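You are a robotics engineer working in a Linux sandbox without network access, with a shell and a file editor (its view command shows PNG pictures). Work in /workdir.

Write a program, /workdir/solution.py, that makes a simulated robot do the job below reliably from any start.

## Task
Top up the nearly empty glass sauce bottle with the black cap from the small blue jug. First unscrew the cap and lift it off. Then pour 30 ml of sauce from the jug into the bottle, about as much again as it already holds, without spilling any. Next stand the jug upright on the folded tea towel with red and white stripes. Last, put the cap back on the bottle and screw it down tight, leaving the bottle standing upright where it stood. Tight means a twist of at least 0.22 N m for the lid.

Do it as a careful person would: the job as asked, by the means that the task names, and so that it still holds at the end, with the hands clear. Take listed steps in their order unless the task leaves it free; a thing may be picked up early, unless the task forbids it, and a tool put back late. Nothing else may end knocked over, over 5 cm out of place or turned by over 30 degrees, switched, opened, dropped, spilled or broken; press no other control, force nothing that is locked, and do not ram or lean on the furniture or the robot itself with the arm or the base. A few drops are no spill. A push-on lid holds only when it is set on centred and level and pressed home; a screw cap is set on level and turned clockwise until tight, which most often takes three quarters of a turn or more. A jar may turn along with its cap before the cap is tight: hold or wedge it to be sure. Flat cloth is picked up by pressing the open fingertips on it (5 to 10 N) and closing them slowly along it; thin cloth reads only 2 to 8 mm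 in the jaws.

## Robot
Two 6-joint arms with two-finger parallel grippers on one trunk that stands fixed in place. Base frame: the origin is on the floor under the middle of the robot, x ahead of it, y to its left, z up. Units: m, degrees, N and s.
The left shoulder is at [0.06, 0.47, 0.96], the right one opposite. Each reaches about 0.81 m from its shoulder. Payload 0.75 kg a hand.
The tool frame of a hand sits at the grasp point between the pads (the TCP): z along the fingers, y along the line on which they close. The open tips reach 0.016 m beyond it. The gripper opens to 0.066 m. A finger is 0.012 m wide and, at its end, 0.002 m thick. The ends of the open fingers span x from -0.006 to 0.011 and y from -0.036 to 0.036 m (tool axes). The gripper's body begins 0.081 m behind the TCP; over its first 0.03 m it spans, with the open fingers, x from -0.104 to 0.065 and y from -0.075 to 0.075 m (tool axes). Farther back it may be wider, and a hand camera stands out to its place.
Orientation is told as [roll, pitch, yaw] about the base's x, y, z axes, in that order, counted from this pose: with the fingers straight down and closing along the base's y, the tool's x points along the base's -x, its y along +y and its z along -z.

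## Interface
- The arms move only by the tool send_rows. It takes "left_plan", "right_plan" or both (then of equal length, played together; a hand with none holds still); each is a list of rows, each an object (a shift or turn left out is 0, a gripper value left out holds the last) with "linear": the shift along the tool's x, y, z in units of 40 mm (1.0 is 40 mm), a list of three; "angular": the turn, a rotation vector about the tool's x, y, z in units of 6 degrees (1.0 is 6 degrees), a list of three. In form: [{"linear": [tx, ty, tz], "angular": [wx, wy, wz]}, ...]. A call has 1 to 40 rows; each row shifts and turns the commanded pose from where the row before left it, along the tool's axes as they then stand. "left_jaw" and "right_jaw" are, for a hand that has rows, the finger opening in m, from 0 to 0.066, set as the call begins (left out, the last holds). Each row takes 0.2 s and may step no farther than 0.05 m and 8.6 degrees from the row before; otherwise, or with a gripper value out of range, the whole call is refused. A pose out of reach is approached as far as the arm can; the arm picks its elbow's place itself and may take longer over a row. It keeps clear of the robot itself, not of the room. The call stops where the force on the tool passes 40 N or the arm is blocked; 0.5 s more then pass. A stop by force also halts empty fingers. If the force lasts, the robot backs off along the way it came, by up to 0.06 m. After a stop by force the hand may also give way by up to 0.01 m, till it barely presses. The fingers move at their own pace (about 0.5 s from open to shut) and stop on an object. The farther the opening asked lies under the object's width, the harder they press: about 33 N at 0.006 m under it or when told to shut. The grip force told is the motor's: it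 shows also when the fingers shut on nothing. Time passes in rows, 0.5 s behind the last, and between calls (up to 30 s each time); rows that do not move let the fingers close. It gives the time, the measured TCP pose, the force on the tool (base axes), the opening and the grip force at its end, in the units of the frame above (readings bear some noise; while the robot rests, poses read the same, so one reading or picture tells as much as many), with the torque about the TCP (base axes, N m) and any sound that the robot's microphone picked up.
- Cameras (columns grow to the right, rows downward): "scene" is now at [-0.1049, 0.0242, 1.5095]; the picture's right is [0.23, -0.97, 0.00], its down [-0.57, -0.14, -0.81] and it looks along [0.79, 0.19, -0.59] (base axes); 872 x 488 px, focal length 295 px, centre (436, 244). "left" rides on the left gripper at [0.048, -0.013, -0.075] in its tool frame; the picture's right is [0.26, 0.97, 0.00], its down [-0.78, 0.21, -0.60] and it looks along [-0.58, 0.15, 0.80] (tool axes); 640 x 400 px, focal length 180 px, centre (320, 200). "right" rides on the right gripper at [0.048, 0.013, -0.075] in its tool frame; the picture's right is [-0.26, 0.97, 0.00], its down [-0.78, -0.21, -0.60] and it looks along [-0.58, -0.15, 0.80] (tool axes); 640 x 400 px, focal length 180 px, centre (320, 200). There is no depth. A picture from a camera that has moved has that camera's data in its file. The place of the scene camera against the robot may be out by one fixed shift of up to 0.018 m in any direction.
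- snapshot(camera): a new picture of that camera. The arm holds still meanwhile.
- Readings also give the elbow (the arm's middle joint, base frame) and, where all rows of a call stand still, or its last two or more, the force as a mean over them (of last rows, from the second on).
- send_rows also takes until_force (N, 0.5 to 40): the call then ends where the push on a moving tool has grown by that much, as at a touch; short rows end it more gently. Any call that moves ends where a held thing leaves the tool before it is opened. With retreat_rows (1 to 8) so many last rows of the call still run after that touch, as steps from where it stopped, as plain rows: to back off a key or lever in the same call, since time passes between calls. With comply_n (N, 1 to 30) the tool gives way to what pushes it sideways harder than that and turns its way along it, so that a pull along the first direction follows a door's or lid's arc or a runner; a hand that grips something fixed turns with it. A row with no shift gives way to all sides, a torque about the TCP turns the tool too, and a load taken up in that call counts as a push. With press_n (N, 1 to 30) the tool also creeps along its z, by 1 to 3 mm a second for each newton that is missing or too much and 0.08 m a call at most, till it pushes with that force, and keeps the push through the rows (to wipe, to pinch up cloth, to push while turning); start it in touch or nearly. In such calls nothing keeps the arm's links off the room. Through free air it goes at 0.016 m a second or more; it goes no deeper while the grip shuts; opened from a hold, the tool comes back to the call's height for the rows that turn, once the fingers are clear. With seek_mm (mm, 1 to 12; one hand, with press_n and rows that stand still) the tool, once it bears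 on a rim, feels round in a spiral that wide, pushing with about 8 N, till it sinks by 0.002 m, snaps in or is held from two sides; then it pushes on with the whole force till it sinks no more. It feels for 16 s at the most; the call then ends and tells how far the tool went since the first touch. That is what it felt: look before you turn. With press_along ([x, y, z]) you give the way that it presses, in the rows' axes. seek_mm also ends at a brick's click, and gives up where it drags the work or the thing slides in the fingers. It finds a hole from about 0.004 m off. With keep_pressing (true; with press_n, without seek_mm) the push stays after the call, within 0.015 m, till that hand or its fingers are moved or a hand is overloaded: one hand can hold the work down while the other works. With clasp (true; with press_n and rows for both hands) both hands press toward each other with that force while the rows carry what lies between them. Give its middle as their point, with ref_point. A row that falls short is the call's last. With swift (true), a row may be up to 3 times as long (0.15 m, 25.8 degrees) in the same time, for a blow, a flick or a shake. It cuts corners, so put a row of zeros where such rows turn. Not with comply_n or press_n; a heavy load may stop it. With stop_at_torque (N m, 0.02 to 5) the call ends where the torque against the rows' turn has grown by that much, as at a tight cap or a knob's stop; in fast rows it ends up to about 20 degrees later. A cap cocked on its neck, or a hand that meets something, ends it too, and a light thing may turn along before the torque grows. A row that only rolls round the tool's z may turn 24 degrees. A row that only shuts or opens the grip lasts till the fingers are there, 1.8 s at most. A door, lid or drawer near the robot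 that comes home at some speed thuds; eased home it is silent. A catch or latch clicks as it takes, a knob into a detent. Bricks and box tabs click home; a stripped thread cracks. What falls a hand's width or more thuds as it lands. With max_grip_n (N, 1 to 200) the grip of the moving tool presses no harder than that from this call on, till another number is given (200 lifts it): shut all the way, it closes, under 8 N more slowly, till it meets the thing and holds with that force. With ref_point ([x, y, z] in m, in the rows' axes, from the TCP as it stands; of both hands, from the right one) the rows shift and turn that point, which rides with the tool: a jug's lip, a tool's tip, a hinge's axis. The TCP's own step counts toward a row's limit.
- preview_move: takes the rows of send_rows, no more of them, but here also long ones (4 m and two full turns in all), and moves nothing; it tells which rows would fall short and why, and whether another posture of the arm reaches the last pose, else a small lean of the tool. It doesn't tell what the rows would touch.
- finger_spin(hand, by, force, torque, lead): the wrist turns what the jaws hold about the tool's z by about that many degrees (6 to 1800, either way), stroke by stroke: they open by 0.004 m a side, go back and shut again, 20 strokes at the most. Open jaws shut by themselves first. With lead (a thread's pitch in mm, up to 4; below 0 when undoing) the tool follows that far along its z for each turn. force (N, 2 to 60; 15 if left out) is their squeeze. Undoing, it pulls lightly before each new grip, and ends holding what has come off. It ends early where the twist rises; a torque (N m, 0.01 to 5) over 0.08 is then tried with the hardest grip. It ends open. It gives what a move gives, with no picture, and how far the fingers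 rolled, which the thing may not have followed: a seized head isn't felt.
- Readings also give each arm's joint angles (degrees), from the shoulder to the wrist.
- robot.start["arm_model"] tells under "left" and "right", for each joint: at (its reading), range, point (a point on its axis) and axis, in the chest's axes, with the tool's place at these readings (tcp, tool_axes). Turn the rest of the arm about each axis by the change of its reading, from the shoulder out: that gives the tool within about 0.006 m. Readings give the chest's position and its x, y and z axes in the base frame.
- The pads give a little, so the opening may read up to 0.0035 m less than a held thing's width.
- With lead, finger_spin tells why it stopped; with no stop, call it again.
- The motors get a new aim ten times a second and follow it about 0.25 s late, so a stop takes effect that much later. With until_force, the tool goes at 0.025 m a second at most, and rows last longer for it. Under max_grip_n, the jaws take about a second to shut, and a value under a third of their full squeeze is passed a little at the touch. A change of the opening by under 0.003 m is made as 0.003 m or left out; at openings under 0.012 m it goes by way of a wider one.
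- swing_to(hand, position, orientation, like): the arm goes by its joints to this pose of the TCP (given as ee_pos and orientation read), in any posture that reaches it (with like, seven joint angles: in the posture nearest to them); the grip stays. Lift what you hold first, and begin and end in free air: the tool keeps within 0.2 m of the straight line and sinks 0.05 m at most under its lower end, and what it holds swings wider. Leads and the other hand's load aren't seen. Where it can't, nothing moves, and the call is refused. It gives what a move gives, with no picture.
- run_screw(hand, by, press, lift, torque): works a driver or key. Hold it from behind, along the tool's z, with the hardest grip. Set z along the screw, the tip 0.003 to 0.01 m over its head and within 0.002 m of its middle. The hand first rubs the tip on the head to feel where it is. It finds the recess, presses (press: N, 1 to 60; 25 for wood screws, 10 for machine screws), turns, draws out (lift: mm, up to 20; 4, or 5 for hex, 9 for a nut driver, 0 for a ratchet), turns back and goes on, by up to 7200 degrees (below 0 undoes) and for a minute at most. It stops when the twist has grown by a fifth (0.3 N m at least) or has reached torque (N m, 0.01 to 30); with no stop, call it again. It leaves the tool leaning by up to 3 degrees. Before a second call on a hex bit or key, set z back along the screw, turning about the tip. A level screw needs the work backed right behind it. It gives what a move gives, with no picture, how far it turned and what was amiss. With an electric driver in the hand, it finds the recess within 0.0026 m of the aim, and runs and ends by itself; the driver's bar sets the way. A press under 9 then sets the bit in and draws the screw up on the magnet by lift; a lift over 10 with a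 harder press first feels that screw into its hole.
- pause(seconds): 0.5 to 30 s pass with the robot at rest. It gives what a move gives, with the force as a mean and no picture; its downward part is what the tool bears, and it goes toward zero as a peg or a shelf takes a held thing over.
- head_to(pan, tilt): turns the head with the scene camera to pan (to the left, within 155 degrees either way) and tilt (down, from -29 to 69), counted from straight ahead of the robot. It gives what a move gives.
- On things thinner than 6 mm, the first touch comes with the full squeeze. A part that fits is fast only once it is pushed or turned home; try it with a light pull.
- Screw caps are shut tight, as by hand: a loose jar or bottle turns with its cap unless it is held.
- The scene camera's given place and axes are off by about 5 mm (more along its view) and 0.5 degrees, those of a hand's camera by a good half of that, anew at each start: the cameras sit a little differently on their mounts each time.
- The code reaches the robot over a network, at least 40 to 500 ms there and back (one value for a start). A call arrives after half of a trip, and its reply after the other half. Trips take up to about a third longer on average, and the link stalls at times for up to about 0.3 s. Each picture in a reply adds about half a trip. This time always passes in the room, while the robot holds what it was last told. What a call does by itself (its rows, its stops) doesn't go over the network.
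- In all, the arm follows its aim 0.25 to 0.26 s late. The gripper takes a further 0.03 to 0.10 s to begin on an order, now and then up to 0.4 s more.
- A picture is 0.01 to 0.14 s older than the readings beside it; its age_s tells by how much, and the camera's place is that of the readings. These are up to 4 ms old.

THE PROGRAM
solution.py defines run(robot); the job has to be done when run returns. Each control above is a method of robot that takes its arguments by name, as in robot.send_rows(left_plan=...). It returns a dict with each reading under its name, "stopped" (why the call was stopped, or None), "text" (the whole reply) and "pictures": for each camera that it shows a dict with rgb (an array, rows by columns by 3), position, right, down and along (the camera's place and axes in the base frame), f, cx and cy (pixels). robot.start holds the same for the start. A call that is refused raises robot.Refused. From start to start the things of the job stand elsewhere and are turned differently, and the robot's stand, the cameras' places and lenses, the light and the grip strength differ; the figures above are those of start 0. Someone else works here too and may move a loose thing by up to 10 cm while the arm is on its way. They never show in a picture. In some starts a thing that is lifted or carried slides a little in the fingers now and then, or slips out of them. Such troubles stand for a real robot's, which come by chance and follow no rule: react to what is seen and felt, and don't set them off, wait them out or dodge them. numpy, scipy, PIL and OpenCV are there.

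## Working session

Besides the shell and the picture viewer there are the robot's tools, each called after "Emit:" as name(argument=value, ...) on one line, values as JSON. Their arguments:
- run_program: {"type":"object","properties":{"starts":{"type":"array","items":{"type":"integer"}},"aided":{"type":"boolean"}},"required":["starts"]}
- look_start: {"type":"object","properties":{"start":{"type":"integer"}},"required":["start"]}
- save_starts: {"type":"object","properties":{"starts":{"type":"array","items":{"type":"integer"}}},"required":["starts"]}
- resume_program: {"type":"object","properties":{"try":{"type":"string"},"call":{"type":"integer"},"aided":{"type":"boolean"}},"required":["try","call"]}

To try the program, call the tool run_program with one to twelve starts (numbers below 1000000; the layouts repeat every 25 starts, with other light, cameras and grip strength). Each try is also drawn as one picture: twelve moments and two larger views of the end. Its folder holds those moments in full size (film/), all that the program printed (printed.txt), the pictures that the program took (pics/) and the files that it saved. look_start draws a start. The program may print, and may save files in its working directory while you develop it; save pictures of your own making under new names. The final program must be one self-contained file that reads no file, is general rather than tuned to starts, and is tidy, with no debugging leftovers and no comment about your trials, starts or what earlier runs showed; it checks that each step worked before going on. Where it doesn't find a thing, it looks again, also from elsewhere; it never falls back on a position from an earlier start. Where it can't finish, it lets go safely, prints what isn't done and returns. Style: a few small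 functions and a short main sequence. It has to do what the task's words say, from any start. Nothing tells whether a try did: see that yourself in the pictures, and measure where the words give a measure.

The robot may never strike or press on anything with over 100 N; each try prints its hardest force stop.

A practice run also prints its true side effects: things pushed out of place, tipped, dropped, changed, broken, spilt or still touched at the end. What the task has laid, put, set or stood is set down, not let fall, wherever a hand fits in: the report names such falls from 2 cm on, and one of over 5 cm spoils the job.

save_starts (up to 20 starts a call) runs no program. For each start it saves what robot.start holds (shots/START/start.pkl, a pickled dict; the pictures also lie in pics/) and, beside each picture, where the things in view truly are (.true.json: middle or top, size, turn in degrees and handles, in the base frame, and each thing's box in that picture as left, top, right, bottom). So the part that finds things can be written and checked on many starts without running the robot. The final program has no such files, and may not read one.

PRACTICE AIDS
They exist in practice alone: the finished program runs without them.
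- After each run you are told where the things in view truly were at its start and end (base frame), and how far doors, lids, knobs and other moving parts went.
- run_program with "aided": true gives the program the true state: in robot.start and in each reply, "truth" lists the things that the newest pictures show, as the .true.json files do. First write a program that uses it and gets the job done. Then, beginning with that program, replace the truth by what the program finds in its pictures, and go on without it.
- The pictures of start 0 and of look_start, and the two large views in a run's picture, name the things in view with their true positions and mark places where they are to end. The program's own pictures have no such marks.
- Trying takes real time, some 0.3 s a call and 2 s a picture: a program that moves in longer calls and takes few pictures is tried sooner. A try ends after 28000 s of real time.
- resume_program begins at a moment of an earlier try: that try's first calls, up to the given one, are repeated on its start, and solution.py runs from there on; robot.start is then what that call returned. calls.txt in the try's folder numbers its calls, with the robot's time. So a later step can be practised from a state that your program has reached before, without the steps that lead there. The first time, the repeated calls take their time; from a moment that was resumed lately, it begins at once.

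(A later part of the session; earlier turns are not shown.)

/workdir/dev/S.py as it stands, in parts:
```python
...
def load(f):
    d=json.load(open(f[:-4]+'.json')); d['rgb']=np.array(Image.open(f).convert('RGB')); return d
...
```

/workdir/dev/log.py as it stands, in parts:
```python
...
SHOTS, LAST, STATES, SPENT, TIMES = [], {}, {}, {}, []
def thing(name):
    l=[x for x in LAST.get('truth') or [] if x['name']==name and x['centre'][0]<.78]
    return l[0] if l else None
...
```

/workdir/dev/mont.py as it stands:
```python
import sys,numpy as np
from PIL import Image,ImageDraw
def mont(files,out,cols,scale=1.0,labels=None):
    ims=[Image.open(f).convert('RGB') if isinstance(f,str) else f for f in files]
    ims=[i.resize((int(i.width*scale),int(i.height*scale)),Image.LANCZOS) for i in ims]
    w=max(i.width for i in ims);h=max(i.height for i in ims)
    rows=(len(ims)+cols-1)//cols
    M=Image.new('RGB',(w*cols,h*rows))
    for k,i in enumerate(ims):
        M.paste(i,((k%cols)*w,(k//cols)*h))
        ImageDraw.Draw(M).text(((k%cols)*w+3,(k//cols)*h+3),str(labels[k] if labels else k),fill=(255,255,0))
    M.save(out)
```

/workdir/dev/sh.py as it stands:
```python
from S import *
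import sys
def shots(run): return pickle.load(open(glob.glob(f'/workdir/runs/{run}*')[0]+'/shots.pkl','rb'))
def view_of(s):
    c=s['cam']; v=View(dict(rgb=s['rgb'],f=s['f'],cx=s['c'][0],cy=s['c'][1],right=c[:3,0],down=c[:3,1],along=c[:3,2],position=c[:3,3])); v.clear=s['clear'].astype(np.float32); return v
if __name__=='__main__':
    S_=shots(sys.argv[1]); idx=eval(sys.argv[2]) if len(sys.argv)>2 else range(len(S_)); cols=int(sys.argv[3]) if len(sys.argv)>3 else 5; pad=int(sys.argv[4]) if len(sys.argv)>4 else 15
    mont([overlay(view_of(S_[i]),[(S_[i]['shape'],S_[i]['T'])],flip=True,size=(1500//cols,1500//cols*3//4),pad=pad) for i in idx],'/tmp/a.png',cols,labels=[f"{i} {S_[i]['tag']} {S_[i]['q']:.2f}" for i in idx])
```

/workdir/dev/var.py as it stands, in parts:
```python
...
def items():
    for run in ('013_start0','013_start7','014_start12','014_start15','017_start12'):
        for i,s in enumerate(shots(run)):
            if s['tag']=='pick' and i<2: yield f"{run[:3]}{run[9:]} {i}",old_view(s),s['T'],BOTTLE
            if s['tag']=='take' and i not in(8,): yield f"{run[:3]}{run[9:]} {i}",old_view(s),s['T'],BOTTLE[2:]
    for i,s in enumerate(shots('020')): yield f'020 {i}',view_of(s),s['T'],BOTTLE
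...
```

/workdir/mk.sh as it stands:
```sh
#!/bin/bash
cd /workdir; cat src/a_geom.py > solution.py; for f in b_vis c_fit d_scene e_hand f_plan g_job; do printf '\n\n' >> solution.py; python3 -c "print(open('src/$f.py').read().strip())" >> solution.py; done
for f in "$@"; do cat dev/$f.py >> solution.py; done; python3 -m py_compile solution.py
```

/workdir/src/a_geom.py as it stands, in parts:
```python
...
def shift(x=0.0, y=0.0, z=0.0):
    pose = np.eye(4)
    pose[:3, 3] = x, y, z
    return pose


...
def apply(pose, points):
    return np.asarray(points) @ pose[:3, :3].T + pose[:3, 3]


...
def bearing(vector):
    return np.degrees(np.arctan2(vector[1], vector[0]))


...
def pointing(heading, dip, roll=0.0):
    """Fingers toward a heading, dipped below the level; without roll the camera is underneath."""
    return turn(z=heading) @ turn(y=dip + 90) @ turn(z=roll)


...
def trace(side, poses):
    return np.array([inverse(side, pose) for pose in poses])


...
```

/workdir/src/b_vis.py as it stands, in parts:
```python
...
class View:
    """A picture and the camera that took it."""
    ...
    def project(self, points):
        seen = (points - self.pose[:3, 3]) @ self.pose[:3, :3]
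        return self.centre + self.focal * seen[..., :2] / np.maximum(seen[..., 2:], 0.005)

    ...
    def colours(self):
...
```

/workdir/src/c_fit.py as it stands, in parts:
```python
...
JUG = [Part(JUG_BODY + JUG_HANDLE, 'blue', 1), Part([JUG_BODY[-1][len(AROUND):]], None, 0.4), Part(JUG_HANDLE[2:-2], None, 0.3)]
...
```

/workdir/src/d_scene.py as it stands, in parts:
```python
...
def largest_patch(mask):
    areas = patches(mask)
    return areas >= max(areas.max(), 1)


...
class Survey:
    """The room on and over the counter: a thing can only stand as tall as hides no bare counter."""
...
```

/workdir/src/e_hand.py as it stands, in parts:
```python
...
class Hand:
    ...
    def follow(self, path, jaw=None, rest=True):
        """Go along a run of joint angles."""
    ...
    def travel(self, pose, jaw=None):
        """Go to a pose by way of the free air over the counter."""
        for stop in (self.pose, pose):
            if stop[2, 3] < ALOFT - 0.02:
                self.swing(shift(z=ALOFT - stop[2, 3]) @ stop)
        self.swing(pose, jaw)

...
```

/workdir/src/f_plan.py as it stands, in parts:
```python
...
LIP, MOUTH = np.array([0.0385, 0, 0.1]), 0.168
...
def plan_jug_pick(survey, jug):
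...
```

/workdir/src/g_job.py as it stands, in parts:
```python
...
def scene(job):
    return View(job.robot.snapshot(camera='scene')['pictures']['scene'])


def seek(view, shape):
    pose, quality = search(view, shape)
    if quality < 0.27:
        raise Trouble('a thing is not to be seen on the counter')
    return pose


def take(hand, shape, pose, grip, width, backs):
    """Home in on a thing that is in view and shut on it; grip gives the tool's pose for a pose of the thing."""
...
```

Emit:
run_program(starts=[6,16,3], aided=true)

```text
start 6: the program ran to its end; ended at 104 s after 47 calls; force stops 0; side effects: cream jug tipped; spilled 28 ml or g; spilled 28 ml, and the words allow no drop; cream jug is still touched; something was spilt; picture: runs/026_start6/film.png
truly, at the start (base frame, m): hot sauce bottle middle [0.535, 0.164, 0.999], turned -133.0 degrees; cream jug middle [0.388, 0.109, 0.965], turned -27.0 degrees; folded tea towel middle [0.518, -0.088, 0.923], turned -88.0 degrees; lid middle [0.535, 0.164, 1.078], turned -133.0 degrees; empty seltzer can middle [0.368, 0.55, 0.976], turned -90.0 degrees; empty seltzer can middle [0.368, 0.635, 0.976], turned -90.0 degrees; empty seltzer can middle [0.368, 0.72, 0.976], turned -90.0 degrees; date stamp middle [0.378, 0.232, 0.954], turned -90.0 degrees; can crusher ram middle [0.628, 0.6, 1.134], slid to -0.0 (shut 0.0, open 0.126); label card middle [0.538, 0.262, 0.916], turned 0.0 degrees; can crusher lever middle [0.675, 0.556, 1.301], turned to -0.0 degrees (shut 0.0, open 115.0)
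truly, at the end (base frame, m): hot sauce bottle middle [0.535, 0.164, 0.999], turned -133.0 degrees; cream jug middle [0.485, -0.071, 1.15], turned -41.0 degrees; folded tea towel middle [0.518, -0.088, 0.923], turned -88.0 degrees; lid middle [0.535, 0.164, 1.078], turned -133.0 degrees; empty carton middle [0.7, -0.03, 1.032], turned -90.0 degrees; empty carton middle [0.7, 0.085, 1.032], turned -90.0 degrees; date stamp middle [0.383, 0.223, 0.954], turned -88.0 degrees; empty carton middle [0.7, 0.2, 1.032], turned -90.0 degrees; label card middle [0.538, 0.262, 0.916], turned 0.0 degrees
truly, parts that move: can crusher ram slides from 0 (shut) to 126 (open) mm: -0 at the start, -0 to -0 on the way, -0 at the end; can crusher lever turns from 0 (shut) to 115 (open) degrees: -0 at the start, -0 to -0 on the way, -0 at the end; returns cupboard drawer slides from 0 (shut) to 420 (open) mm: 0 at the start, 0 to 0 on the way, 0 at the end
eld [ 0.5 -1.  -8.7] [-0.5  1.2 -3.1]
[ 0.42 -0.05  1.14] -90 90 [0.7 4.1 1.5]
[23] #6 test/check q0.31 [ 1 -1  1] [0 0 0] hot s[535 164 999]y-133.0t0 cream[ 466  -74 1087]y-23.0t2 lid[ 535  164 1078]y-133.0t0
[25] #7 test q0.43 [-13  10 -12] [-3  1  0] hot s[535 164 999]y-133.0t0 cream[ 466  -74 1089]y-23.0t2 lid[ 535  164 1078]y-133.0t0
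[27] #8 test q0.42 [-2 -1 -4] [-1  0  0] hot s[535 164 999]y-133.0t0 cream[ 482  -72 1112]y-25.0t24 lid[ 535  164 1078]y-133.0t0
25 jug [-7.9 22.9  1.7] cmd [-11.3  22.3   0.2] lip [-13.9   8.2 -17.2] 0.0596 [0.09, 0.12, -0.42]
[29] #9 test q0.44 [ 0  1 -2] [0 0 1] hot s[535 164 999]y-133.0t0 cream[ 484  -71 1118]y-28.0t33 lid[ 535  164 1078]y-133.0t0
35 jug [-13.1  30.9   2.4] cmd [-16.2  30.6   0.1] lip [-15.4   8.3 -21.7] 0.0596 [-0.09, 0.21, -0.11]
[31] #10 test q0.41 [ 0  0 -1] [0 0 0] hot s[535 164 999]y-133.0t0 cream[ 487  -70 1127]y-29.0t38 lid[ 535  164 1078]y-133.0t0
40 jug [-15.2  35.4   2.8] cmd [-18.2  35.6   0.4] lip [-14.    8.9 -20. ] 0.0596 [0.0, 0.14, -0.14]
[33] #11 test q0.40 [ 0  0 -1] [0 0 0] hot s[535 164 999]y-133.0t0 cream[ 487  -71 1132]y-32.0t43 lid[ 535  164 1078]y-133.0t0
45 jug [-17.7  39.7   3. ] cmd [-20.6  40.    0.3] lip [-14.3   8.7 -20.5] 0.0596 [0.12, 0.12, 0.12]
[35] #12 test q0.42 [ 0  0 -1] [0 0 0] hot s[535 164 999]y-133.0t0 cream[ 486  -72 1136]y-34.0t48 lid[ 535  164 1078]y-133.0t0
50 jug [-20.4  43.5   2.8] cmd [-22.8  44.1   0.2] lip [-15.3   7.8 -22.6] 0.0596 [-0.06, 0.22, -0.09]
[37] #13 test q0.42 [ 0 -1 -1] [0 0 0] hot s[535 164 999]y-133.0t0 cream[ 486  -70 1141]y-37.0t52 lid[ 535  164 1078]y-133.0t0
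55 jug [-23.3  47.8   3.3] cmd [-25.1  48.4   0.3] lip [-14.3   8.3 -22.8] 0.0596 [0.04, 0.22, 0.38]
[43] #16 test q0.42 [ 0 -1  0] [0 0 0] hot s[535 164 999]y-133.0t0 cream[ 485  -71 1148]y-41.0t57 lid[ 535  164 1078]y-133.0t0
60 jug [-25.9  51.8   3.3] cmd [-27.4  53.    0.3] lip [-14.8   7.1 -21.8] 0.0596 [-0.18, 0.19, -0.19]
Traceback (most recent call last):
  File "solution.py", line 1111, in test
    L.carry(P(tilt),step=.008,angle=3,within=.01)
    ~~~~~~~^^^^^^^^^^^^^^^^^^^^^^^^^^^^^^^^^^^^^^
  File "solution.py", line 605, in carry
    self.move(pose @ inv(self.held), **how)
    ~~~~~~~~~^^^^^^^^^^^^^^^^^^^^^^^^^^^^^^
  File "solution.py", line 582, in move
    raise Trouble(f'the {self.name} arm cannot go that way')
<run_path>.Trouble: the left arm cannot go that way
calls 47 clock 103.4 real 406 {'snapshot': 38.3, 'send_rows': 274.2, 'pause': 65.3} cpu 27 22:20:33

start 16: the program ran to its end; ended at 43 s after 18 calls; force stops 0; side effects: cream jug is still touched; picture: runs/026_start16/film.png
truly, at the start (base frame, m): hot sauce bottle middle [0.602, 0.052, 0.999], turned 175.0 degrees; cream jug middle [0.48, 0.193, 0.965], turned 105.0 degrees; folded tea towel middle [0.395, -0.091, 0.923], turned -84.0 degrees; lid middle [0.602, 0.052, 1.078], turned 175.0 degrees; empty seltzer can middle [0.368, 0.55, 0.976], turned -90.0 degrees; empty seltzer can middle [0.368, 0.635, 0.976], turned -90.0 degrees; date stamp middle [0.378, 0.3, 0.954], turned -90.0 degrees; empty seltzer can middle [0.368, 0.72, 0.976], turned -90.0 degrees; can crusher ram middle [0.628, 0.6, 1.134], slid to -0.0 (shut 0.0, open 0.126); label card middle [0.538, 0.33, 0.916], turned 0.0 degrees; can crusher lever middle [0.675, 0.556, 1.301],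 turned to -0.0 degrees (shut 0.0, open 115.0)
truly, at the end (base frame, m): hot sauce bottle middle [0.602, 0.052, 0.999], turned 175.0 degrees; cream jug middle [0.483, 0.192, 0.969], turned 99.0 degrees; folded tea towel middle [0.395, -0.091, 0.923], turned -84.0 degrees; lid middle [0.602, 0.052, 1.078], turned 175.0 degrees; date stamp middle [0.378, 0.3, 0.954], turned -90.0 degrees; label card middle [0.538, 0.33, 0.916], turned 0.0 degrees; empty carton middle [0.7, 0.2, 1.032], turned -90.0 degrees; empty carton middle [0.7, 0.085, 1.032], turned -90.0 degrees; empty carton middle [0.7, -0.03, 1.032], turned -90.0 degrees; returns cupboard drawer middle [0.489, 0.32, 0.751], slid to 0.0 (shut 0.0, open 0.42); lid middle [0.81, 0.3, 1.034], turned 180.0 degrees; spare jar middle [0.81, 0.3, 0.976], turned -180.0 degrees; empty seltzer can middle [0.368, 0.55, 0.976], turned -90.0 degrees
truly, parts that move: can crusher ram slides from 0 (shut) to 126 (open) mm: -0 at the start, -0 to -0 on the way, -0 at the end; can crusher lever turns from 0 (shut) to 115 (open) degrees: -0 at the start, -0 to -0 on the way, -0 at the end; returns cupboard drawer slides from 0 (shut) to 420 (open) mm: 0 at the start, 0 to 0 on the way, 0 at the end
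==  test at call 0
[1] #0 test/seek scene q0.56 [466. 179.] -75 
side 1
[4] #1 test q0.61 [ 18 -19   2] [ 1 -2 -4] hot s[602  52 999]y175.0t0 cream[480 193 965]y105.0t0 lid[ 602   52 1078]y175.0t0
[7] #2 test q0.43 [ 0  5 -7] [1 3 0] hot s[602  52 999]y175.0t0 cream[480 193 965]y105.0t0 lid[ 602   52 1078]y175.0t0
[10] #3 test q0.42 [-1  1  0] [0 1 1] hot s[602  52 999]y175.0t0 cream[480 193 965]y105.0t0 lid[ 602   52 1078]y175.0t0
[14] test left grip 0.0617 hot s[602  52 999]y175.0t0 cream[484 192 965]y101.0t0 lid[ 602   52 1078]y175.0t0
[18] #4 test/check q0.18 [ 2 -4  8] [ 8  2 -5] hot s[602  52 999]y175.0t0 cream[483 192 969]y99.0t0 lid[ 602   52 1078]y175.0t0
Traceback (most recent call last):
  File "solution.py", line 852, in pick
    hand.check(shape, tilt=10)
    ~~~~~~~~~~^^^^^^^^^^^^^^^^
  File "solution.py", line 631, in check
    self.held = inv(self.pose) @ self.find(shape, self.load, loose, tilt, twist)
                                 ~~~~~~~~~^^^^^^^^^^^^^^^^^^^^^^^^^^^^^^^^^^^^^^
  File "solution.py", line 626, in find
    raise Trouble(f'the {self.name} hand does not see its thing where it should be')
<run_path>.Trouble: the left hand does not see its thing where it should be
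calls 18 clock 42.3 real 119 {'snapshot': 7.3, 'send_rows': 97.8} cpu 12 22:20:33

start 3: the program ran to its end; ended at 85 s after 26 calls; force stops 1, the hardest at 40 N; side effects: cream jug is still touched; picture: runs/026_start3/film.png
truly, at the start (base frame, m): hot sauce bottle middle [0.571, 0.138, 0.999], turned -119.0 degrees; cream jug middle [0.34, 0.187, 0.965], turned -86.0 degrees; folded tea towel middle [0.401, -0.012, 0.923], turned -97.0 degrees; lid middle [0.571, 0.138, 1.078], turned -119.0 degrees; empty seltzer can middle [0.368, 0.55, 0.976], turned -90.0 degrees; date stamp middle [0.344, 0.34, 0.954], turned -90.0 degrees; empty seltzer can middle [0.368, 0.635, 0.976], turned -90.0 degrees; empty seltzer can middle [0.368, 0.72, 0.976], turned -90.0 degrees; label card middle [0.504, 0.37, 0.916], turned 0.0 degrees; can crusher ram middle [0.628, 0.6, 1.134], slid to -0.0 (shut 0.0, open 0.126); can crusher lever middle [0.675, 0.556, 1.301], turned to -0.0 degrees (shut 0.0, open 115.0)
truly, at the end (base frame, m): hot sauce bottle middle [0.571, 0.138, 0.999], turned -119.0 degrees; cream jug middle [0.369, -0.123, 1.079], turned -77.0 degrees; folded tea towel middle [0.401, -0.012, 0.923], turned -97.0 degrees; lid middle [0.571, 0.138, 1.078], turned -119.0 degrees; empty carton middle [0.7, -0.03, 1.032], turned -90.0 degrees; empty carton middle [0.7, 0.085, 1.032], turned -90.0 degrees; empty carton middle [0.7, 0.2, 1.032], turned -90.0 degrees
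truly, parts that move: can crusher ram slides from 0 (shut) to 126 (open) mm: -0 at the start, -0 to -0 on the way, -0 at the end; can crusher lever turns from 0 (shut) to 115 (open) degrees: -0 at the start, -0 to -0 on the way, -0 at the end; returns cupboard drawer slides from 0 (shut) to 420 (open) mm: 0 at the start, 0 to 0 on the way, 0 at the end
==  test at call 0
[1] #0 test/seek scene q0.54 [339. 214.] 97 
side -1
[4] #1 test q0.50 [-11  -8   4] [ 0 -1 -2] hot s[571 138 999]y-119.0t0 cream[340 187 965]y-86.0t0 lid[ 571  138 1078]y-119.0t0
[7] #2 test q0.40 [10  1 -5] [ 1  0 -1] hot s[571 138 999]y-119.0t0 cream[340 187 965]y-86.0t0 lid[ 571  138 1078]y-119.0t0
[9] #3 test q0.43 [-1  0  1] [0 0 1] hot s[571 138 999]y-119.0t0 cream[340 187 965]y-86.0t0 lid[ 571  138 1078]y-119.0t0
[13] test left grip 0.0626 hot s[571 138 999]y-119.0t0 cream[341 187 965]y-85.0t0 lid[ 571  138 1078]y-119.0t0
[16] #4 test/check q0.36 [ 3 -1  2] [-1  0  0] hot s[571 138 999]y-119.0t0 cream[341 186 992]y-85.0t1 lid[ 571  138 1078]y-119.0t0
[18] #5 test/check q0.35 [-1  1 -1] [ 1 -1  0] hot s[571 138 999]y-119.0t0 cream[ 339  189 1134]y-83.0t1 lid[ 571  138 1078]y-119.0t0
held [-1.1  0.2 -0.3] [-0.1 -2.2  0.6]
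[ 0.36 -0.05  1.14] -15 120 [0.6 1.7 0.6]
[23] #6 test/check q0.36 [0 0 0] [0 0 0] hot s[571 138 999]y-119.0t0 cream[ 371 -109 1081]y-78.0t2 lid[ 571  138 1078]y-119.0t0
[25] #7 test q0.31 [ 4  2 19] [-1 -3 -8] hot s[571 138 999]y-119.0t0 cream[ 371 -109 1084]y-78.0t2 lid[ 571  138 1078]y-119.0t0
[26] test/carry/move/follow/send ['stopped in row 10 (left hand): the force on the tool passed its limit at 40 N (the readings are from after the stop); the commanded pose is now the measured one']
Traceback (most recent call last):
  File "solution.py", line 605, in carry
    self.move(pose @ inv(self.held), **how)
    ~~~~~~~~~^^^^^^^^^^^^^^^^^^^^^^^^^^^^^^
  File "solution.py", line 583, in move
    self.follow(path[1:], jaw)
    ~~~~~~~~~~~^^^^^^^^^^^^^^^
  File "solution.py", line 576, in follow
    raise Trouble(f'the {self.name} hand was stopped: {stopped}')
<run_path>.Trouble: the left hand was stopped: stopped in row 10 (left hand): the force on the tool passed its limit at 40 N (the readings are from after the stop); the commanded pose is now the measured one
calls 26 clock 84.5 real 237 {'snapshot': 17.5, 'send_rows': 195.1} cpu 23 22:20:30
```

```bash
cd /workdir/dev; export OMP_NUM_THREADS=1; python3 sh.py 026_start6 "range(11,19)" 4 50; cp /tmp/a.png /tmp/b.png; python3 sh.py 026_start16 "[1,2,3,4]" 4 40; cat ../runs/026_start6/times.txt | tail -22; python3 -c "
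from sh import *
for s in shots('026_start16'): print({k:v for k,v in s['readings'].items() if k in('left_grip_width','left_grasp_force','left_ft_force','left_ee_pos')},[ (x['centre'],x['tilt']) for x in s['truth'] or [] if x['name']=='cream jug'])"; cat ../runs/026_start16/calls.txt | tail -8
```

```text
26 test/carry/move/follow/send 19.5 7.5
27 test/look 1.7 -71.9
28 test/carry/move/follow/send 9.9 4.0
29 test/look 1.2 -75.9
30 test/carry/move/follow/send 8.3 3.3
31 test/look 1.8 -79.2
32 test/carry/move/follow/send 12.9 3.3
33 test/look 2.8 -82.5
34 test/carry/move/follow/send 22.2 3.5
35 test/look 3.7 -86.0
36 test/carry/move/follow/send 25.4 3.4
37 test/look 2.5 -89.4
38 test 22.1 3.5
39 test/look 2.6 -92.9
40 test 5.8 2.4
41 test/look 1.6 -95.3
42 test/carry/move/follow/send 16.8 2.4
43 test/look 3.2 -97.7
44 test 30.5 3.2
45 test/look 2.5 -100.9
46 test 6.9 2.5
47 test/look 1.8 -103.4{'left_ee_pos': [0.3007, 0.4698, 1.1583], 'left_ft_force': [-0.6, 0.3, 0.1], 'left_grip_width': 0.066, 'left_grasp_force': 0.1} [([0.48, 0.193, 0.965], 0)]
{'left_ee_pos': [0.3774, 0.0957, 1.0917], 'left_ft_force': [6.1, -16.0, 6.0], 'left_grip_width': 0.066, 'left_grasp_force': 0.0} [([0.48, 0.193, 0.965], 0)]
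{'left_ee_pos': [0.4125, 0.1033, 1.0128], 'left_ft_force': [1.6, -4.5, 0.9], 'left_grip_width': 0.066, 'left_grasp_force': 0.1} [([0.48, 0.193, 0.965], 0)]
{'left_ee_pos': [0.4348, 0.1252, 1.0021], 'left_ft_force': [4.0, -12.1, -2.3], 'left_grip_width': 0.066, 'left_grasp_force': 0.0} [([0.48, 0.193, 0.965], 0)]
{'left_ee_pos': [0.4765, 0.161, 1.0139], 'left_ft_force': [9.2, -14.9, -6.9], 'left_grip_width': 0.0622, 'left_grasp_force': 32.5} [([0.483, 0.192, 0.969], 0)]
11 31.1 s send_rows
12 32.8 s send_rows
13 34.4 s send_rows
14 36.1 s send_rows
15 39.0 s send_rows
16 40.7 s send_rows
17 42.3 s send_rows
18 42.5 s snapshot
```

View /tmp/b.png

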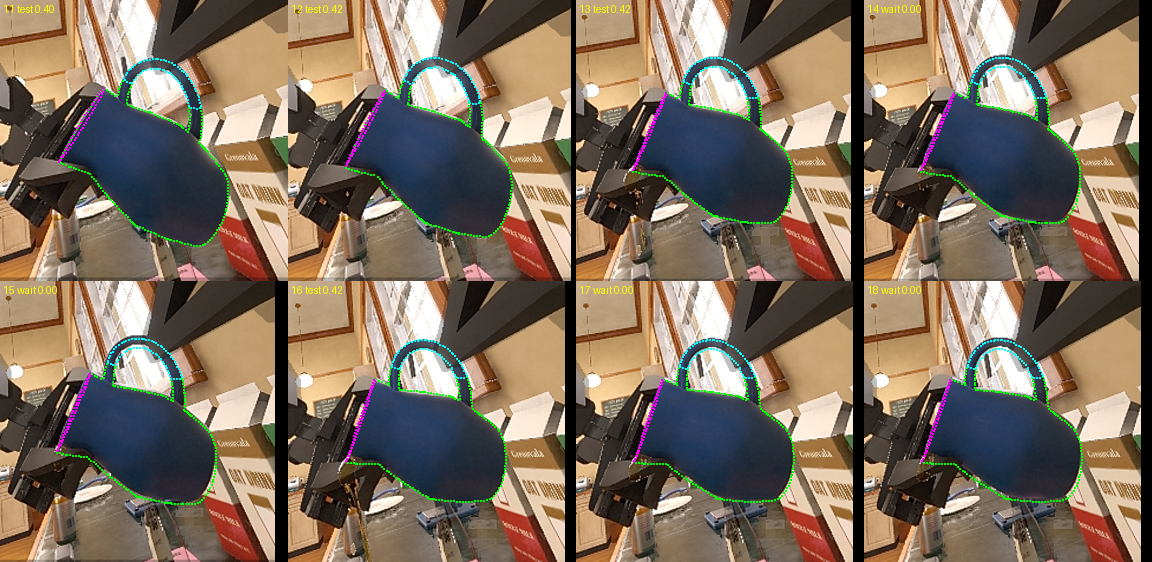

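View /tmp/a.png

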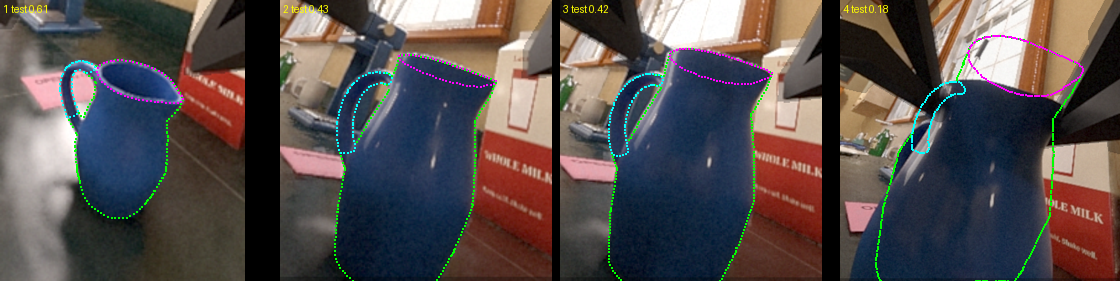

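```bash
cd /workdir/dev; export OMP_NUM_THREADS=1; python3 -c "
from sh import *
S_=shots('026_start6'); ims=[]
for i in (11,12,13,14,15,16,17,18):
    s=S_[i]; v=view_of(s); lip=apply(s['T'],LIP); u=v.project(lip); k=5
    lo=(u-[35,65]).astype(int); im=Image.fromarray((255*(s['rgb']/255)**.6).astype(np.uint8)).crop((*lo,*(lo+[70,90]))).resize((70*k,90*k),Image.BICUBIC); d=ImageDraw.Draw(im)
    for dz in (0,.01,.02,.03,.04):
        x,y=(v.project(lip-[0,0,dz])-lo)*k; d.ellipse([x-2,y-2,x+2,y+2],outline=(0,255,0))
    ims.append(im.rotate(180)); print(norm(lip-s['cam'][:3,3]))
mont(ims,'/tmp/a.png',4)
"
```

```text
0.19932912850247786
0.198546596636238
0.19916158906651074
0.19916158906651074
0.19916158906651074
0.19792977245829885
0.19792977245829885
0.19792977245829885
```

View /tmp/a.png

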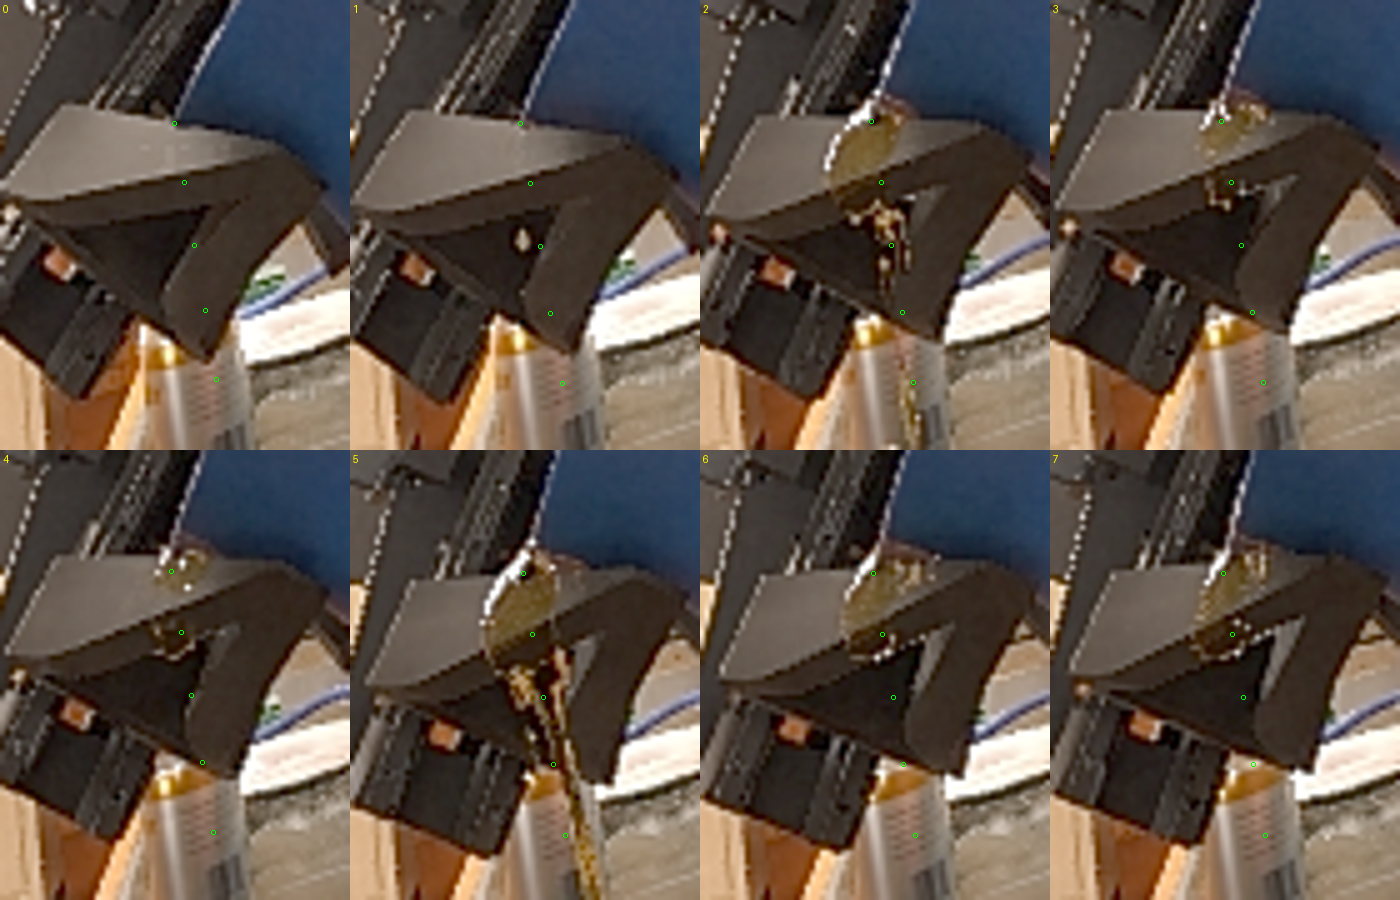

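```bash
cd /workdir/dev; ls ../runs/009_start32 ../runs/009_start32/pics | head -90 | tr '\n' ' '; tail -30 ../runs/009_start32/printed.txt | cut -c1-200
```

```text
../runs/009_start32: calls.txt film film.png log.pkl pics printed.txt solution.py  ../runs/009_start32/pics: 000_left.json 000_left.png 000_right.json 000_right.png 000_scene.json 000_scene.png 004_left.json 004_left.png 008_left.json 008_left.png 016_left.json 016_left.png 023_left.json 023_left.png 043_right.json 043_right.png 047_right.json 047_right.png 050_right.json 050_right.png 054_right.json 054_right.png 057_right.json 057_right.png 061_right.json 061_right.png 064_right.json 064_right.png 068_right.json 068_right.png 071_right.json 071_right.png 075_right.json 075_right.png 076_left.json 076_left.png MODE (35, [-0.064, 0, 0.081], 40, 0.036)
  go left [2.4, 3.7] [  9.  30.  74.  62.  96. -62.]
jug [0.5384 0.1537 0.9288] [-0.7 -0.1  4.8] 0.75
  go left [2.2, 0.8] [ 12.  32.  71.  64.  91. -59.]
jug [0.5367 0.1525 0.9269] [-2.7 -0.1  6.9] 0.76
  go left [2.2, 1.6, 2.6, 1.3] [ 14.  30.  77.  66.  86. -63.]
  go left [3.2, 1.3] [ 18.  31.  78.  68.  82. -63.]
32.5
shut w 0.0088 true [0.508, 0.14, 0.968] -172.0 11 read [0.537 0.155 0.977] 2.7
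lift w 0.0088 true [0.507, 0.14, 0.983] -172.0 10 read [0.536 0.155 0.994] 2.1
lift w 0.0088 true [0.509, 0.14, 1.025] -171.0 10 read [0.537 0.155 1.037] 2.3
there w 0.0088 true [0.377, 0.073, 1.046] -135.0 9 read [0.391 0.105 1.054] 0.3
10 w 0.0088 true [0.372, 0.065, 1.052] -136.0 14 read [0.386 0.098 1.056] 10.5
20 w 0.0088 true [0.367, 0.06, 1.065] -136.0 22 read [0.382 0.093 1.065] 20.7
30 w 0.0088 true [0.364, 0.057, 1.083] -137.0 30 read [0.379 0.089 1.079] 29.8
35 w 0.0088 true [0.364, 0.056, 1.087] -136.0 36 read [0.378 0.088 1.081] 35.1
40 w 0.0088 true [0.363, 0.055, 1.094] -136.0 40 read [0.377 0.086 1.086] 39.8
45 w 0.0088 true [0.364, 0.055, 1.1] -136.0 46 read [0.377 0.086 1.09 ] 45.3
50 w 0.0088 true [0.364, 0.055, 1.109] -136.0 50 read [0.376 0.085 1.097] 50.0
55 w 0.0088 true [0.363, 0.056, 1.116] -136.0 56 read [0.375 0.085 1.103] 55.7
60 w 0.0088 true [0.366, 0.059, 1.122] -135.0 60 read [0.377 0.087 1.108] 60.3
65 w 0.0085 true [0.367, 0.059, 1.132] -136.0 65 read [0.377 0.086 1.116] 65.1
70 w 0.0085 true [0.37, 0.062, 1.137] -136.0 69 read [0.379 0.088 1.12 ] 69.8
75 w 0.0085 true [0.372, 0.064, 1.143] -134.0 74 read [0.38  0.089 1.125] 74.6
80 w 0.0085 true [0.375, 0.067, 1.15] -131.0 80 read [0.382 0.091 1.13 ] 80.4
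85 w 0.0085 true [0.379, 0.07, 1.152] -124.0 84 read [0.384 0.093 1.132] 85.1
[ 31.56344015   2.36328662 112.00073106 132.74117084  60.18224152
 -15.21868789]
```

View /workdir/runs/026_start6/film.png

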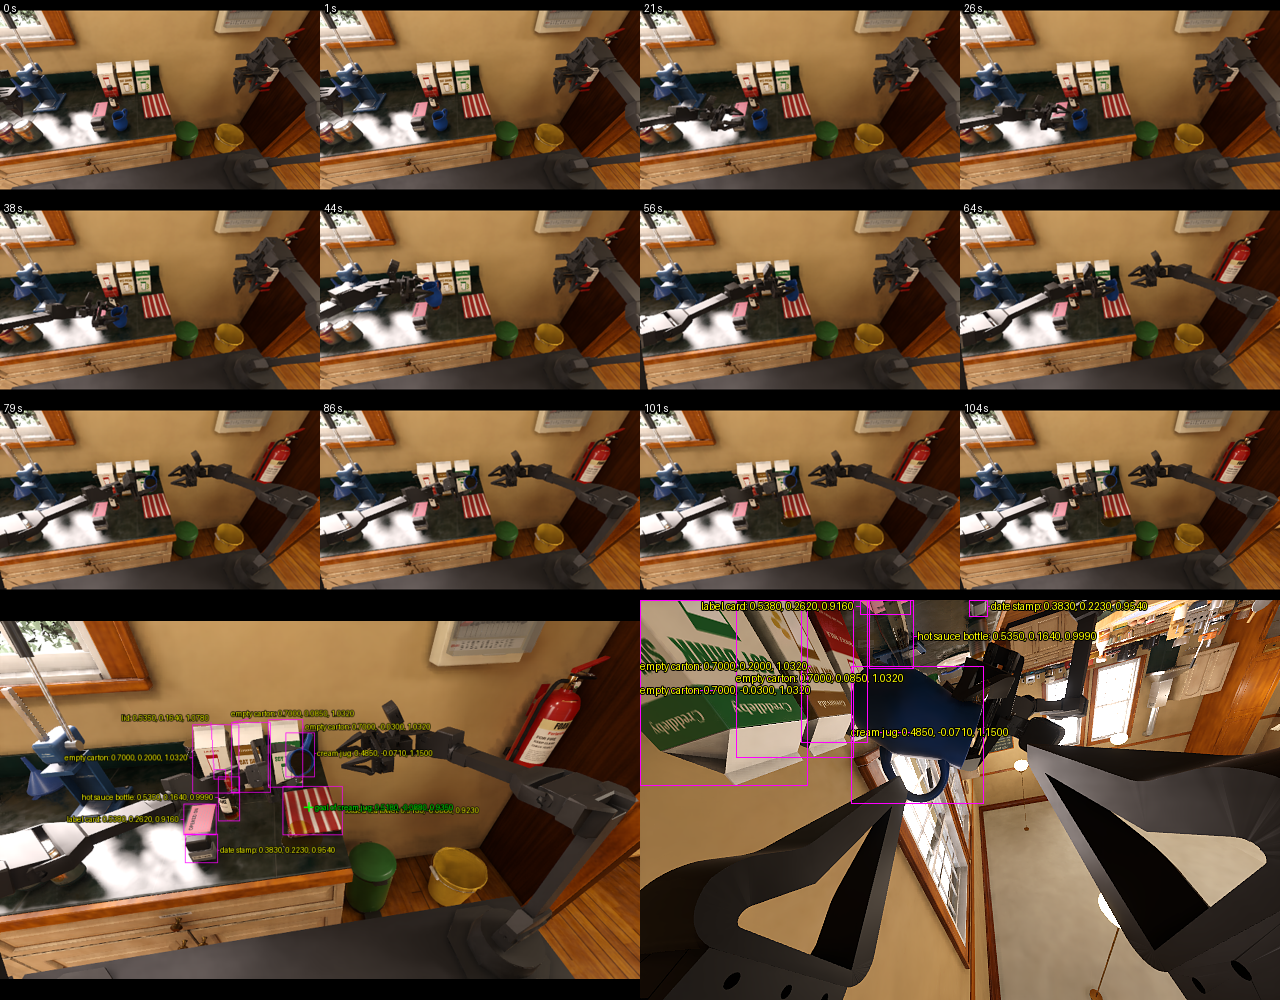

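```bash
cd /workdir/dev; export OMP_NUM_THREADS=1; python3 -c "
from S import *
ims=[]
for n in (50,54,57,61,64,68,71,75):
    v=View(load(f'../runs/009_start32/pics/{n:03d}_right.png')); m=largest_patch(v.colours['blue']>.5); ys,xs=np.nonzero(m); c=np.array([xs.mean(),ys.mean()])
    lo=(c-[90,90]).astype(int); ims.append(Image.fromarray((255*(v.rgb/255)**.6).astype(np.uint8)).crop((*lo,*(lo+180))).resize((375,375),Image.BICUBIC).rotate(180))
mont(ims,'/tmp/a.png',4)
"
```

```text
(no output)
```

View /tmp/a.png

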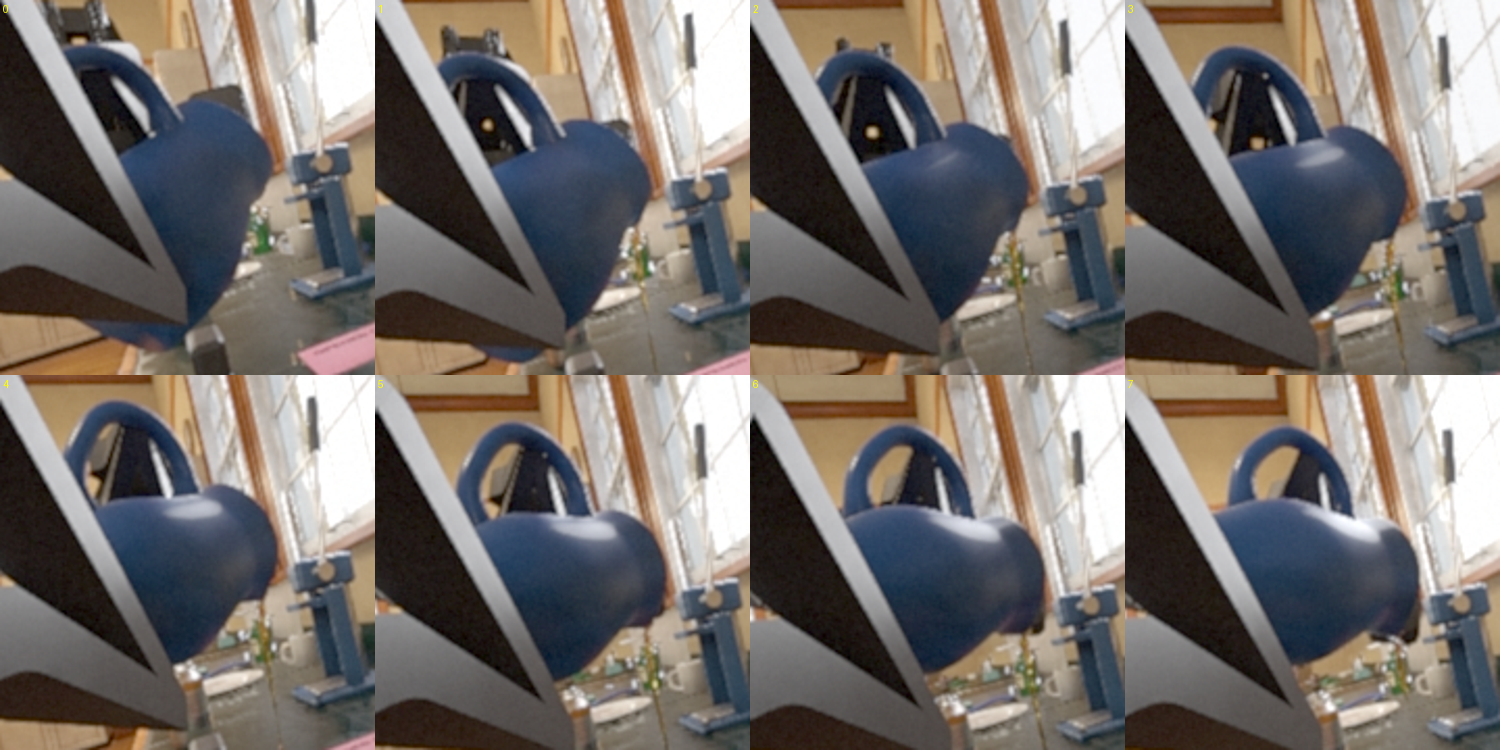

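```bash
cd /workdir; cat > dev/g3.py <<'E'
def test(job):
    L=job.left; view=scene(job); seen=seek(view,JUG); sv=Survey(view,seen); grip=plan_jug_pick(sv,seen)
    L.travel(shift(*seen[:3,3]+[0,0,.06])@pointing(bearing((seen@grip)[:3,2]),45)@shift(z=-.17))
    pose=take(L,JUG,seen,lambda p:p@grip,.059,(.085,.055)); base=L.pose; z0=thing('cream jug')['centre'][2]-base[2,3]; out=[]
    def go(x,z):
        try: L.follow(trace(1,[shift(x,0,z)@base]),rest=False); s=''
        except Trouble: s='STOP'
        t=thing('cream jug'); out.append(f"{LAST['clock']:.0f}s h{(L.pose[2,3]-base[2,3])*1000:.0f} d{(t['centre'][2]-L.pose[2,3]-z0)*1000:.0f} t{t['tilt']} w{L.opening*1000:.0f} f{LAST['left_grasp_force']:.0f}{s}")
        if s: print(' | '.join(out)); raise SystemExit
    for z in list(np.arange(.008,.07,.008))+[.09,.12,.15]: go(0,z)
    for k in range(24): go(-.03*(k%2),.15)
    print(' | '.join(out[:11]+[b for a,b in zip(out[10:],out[11:]) if abs(int(a.split()[2][1:])-int(b.split()[2][1:]))>2]+out[-1:]))
STEPS=[test]
E
./mk.sh log g3
```

```text
(no output)
```

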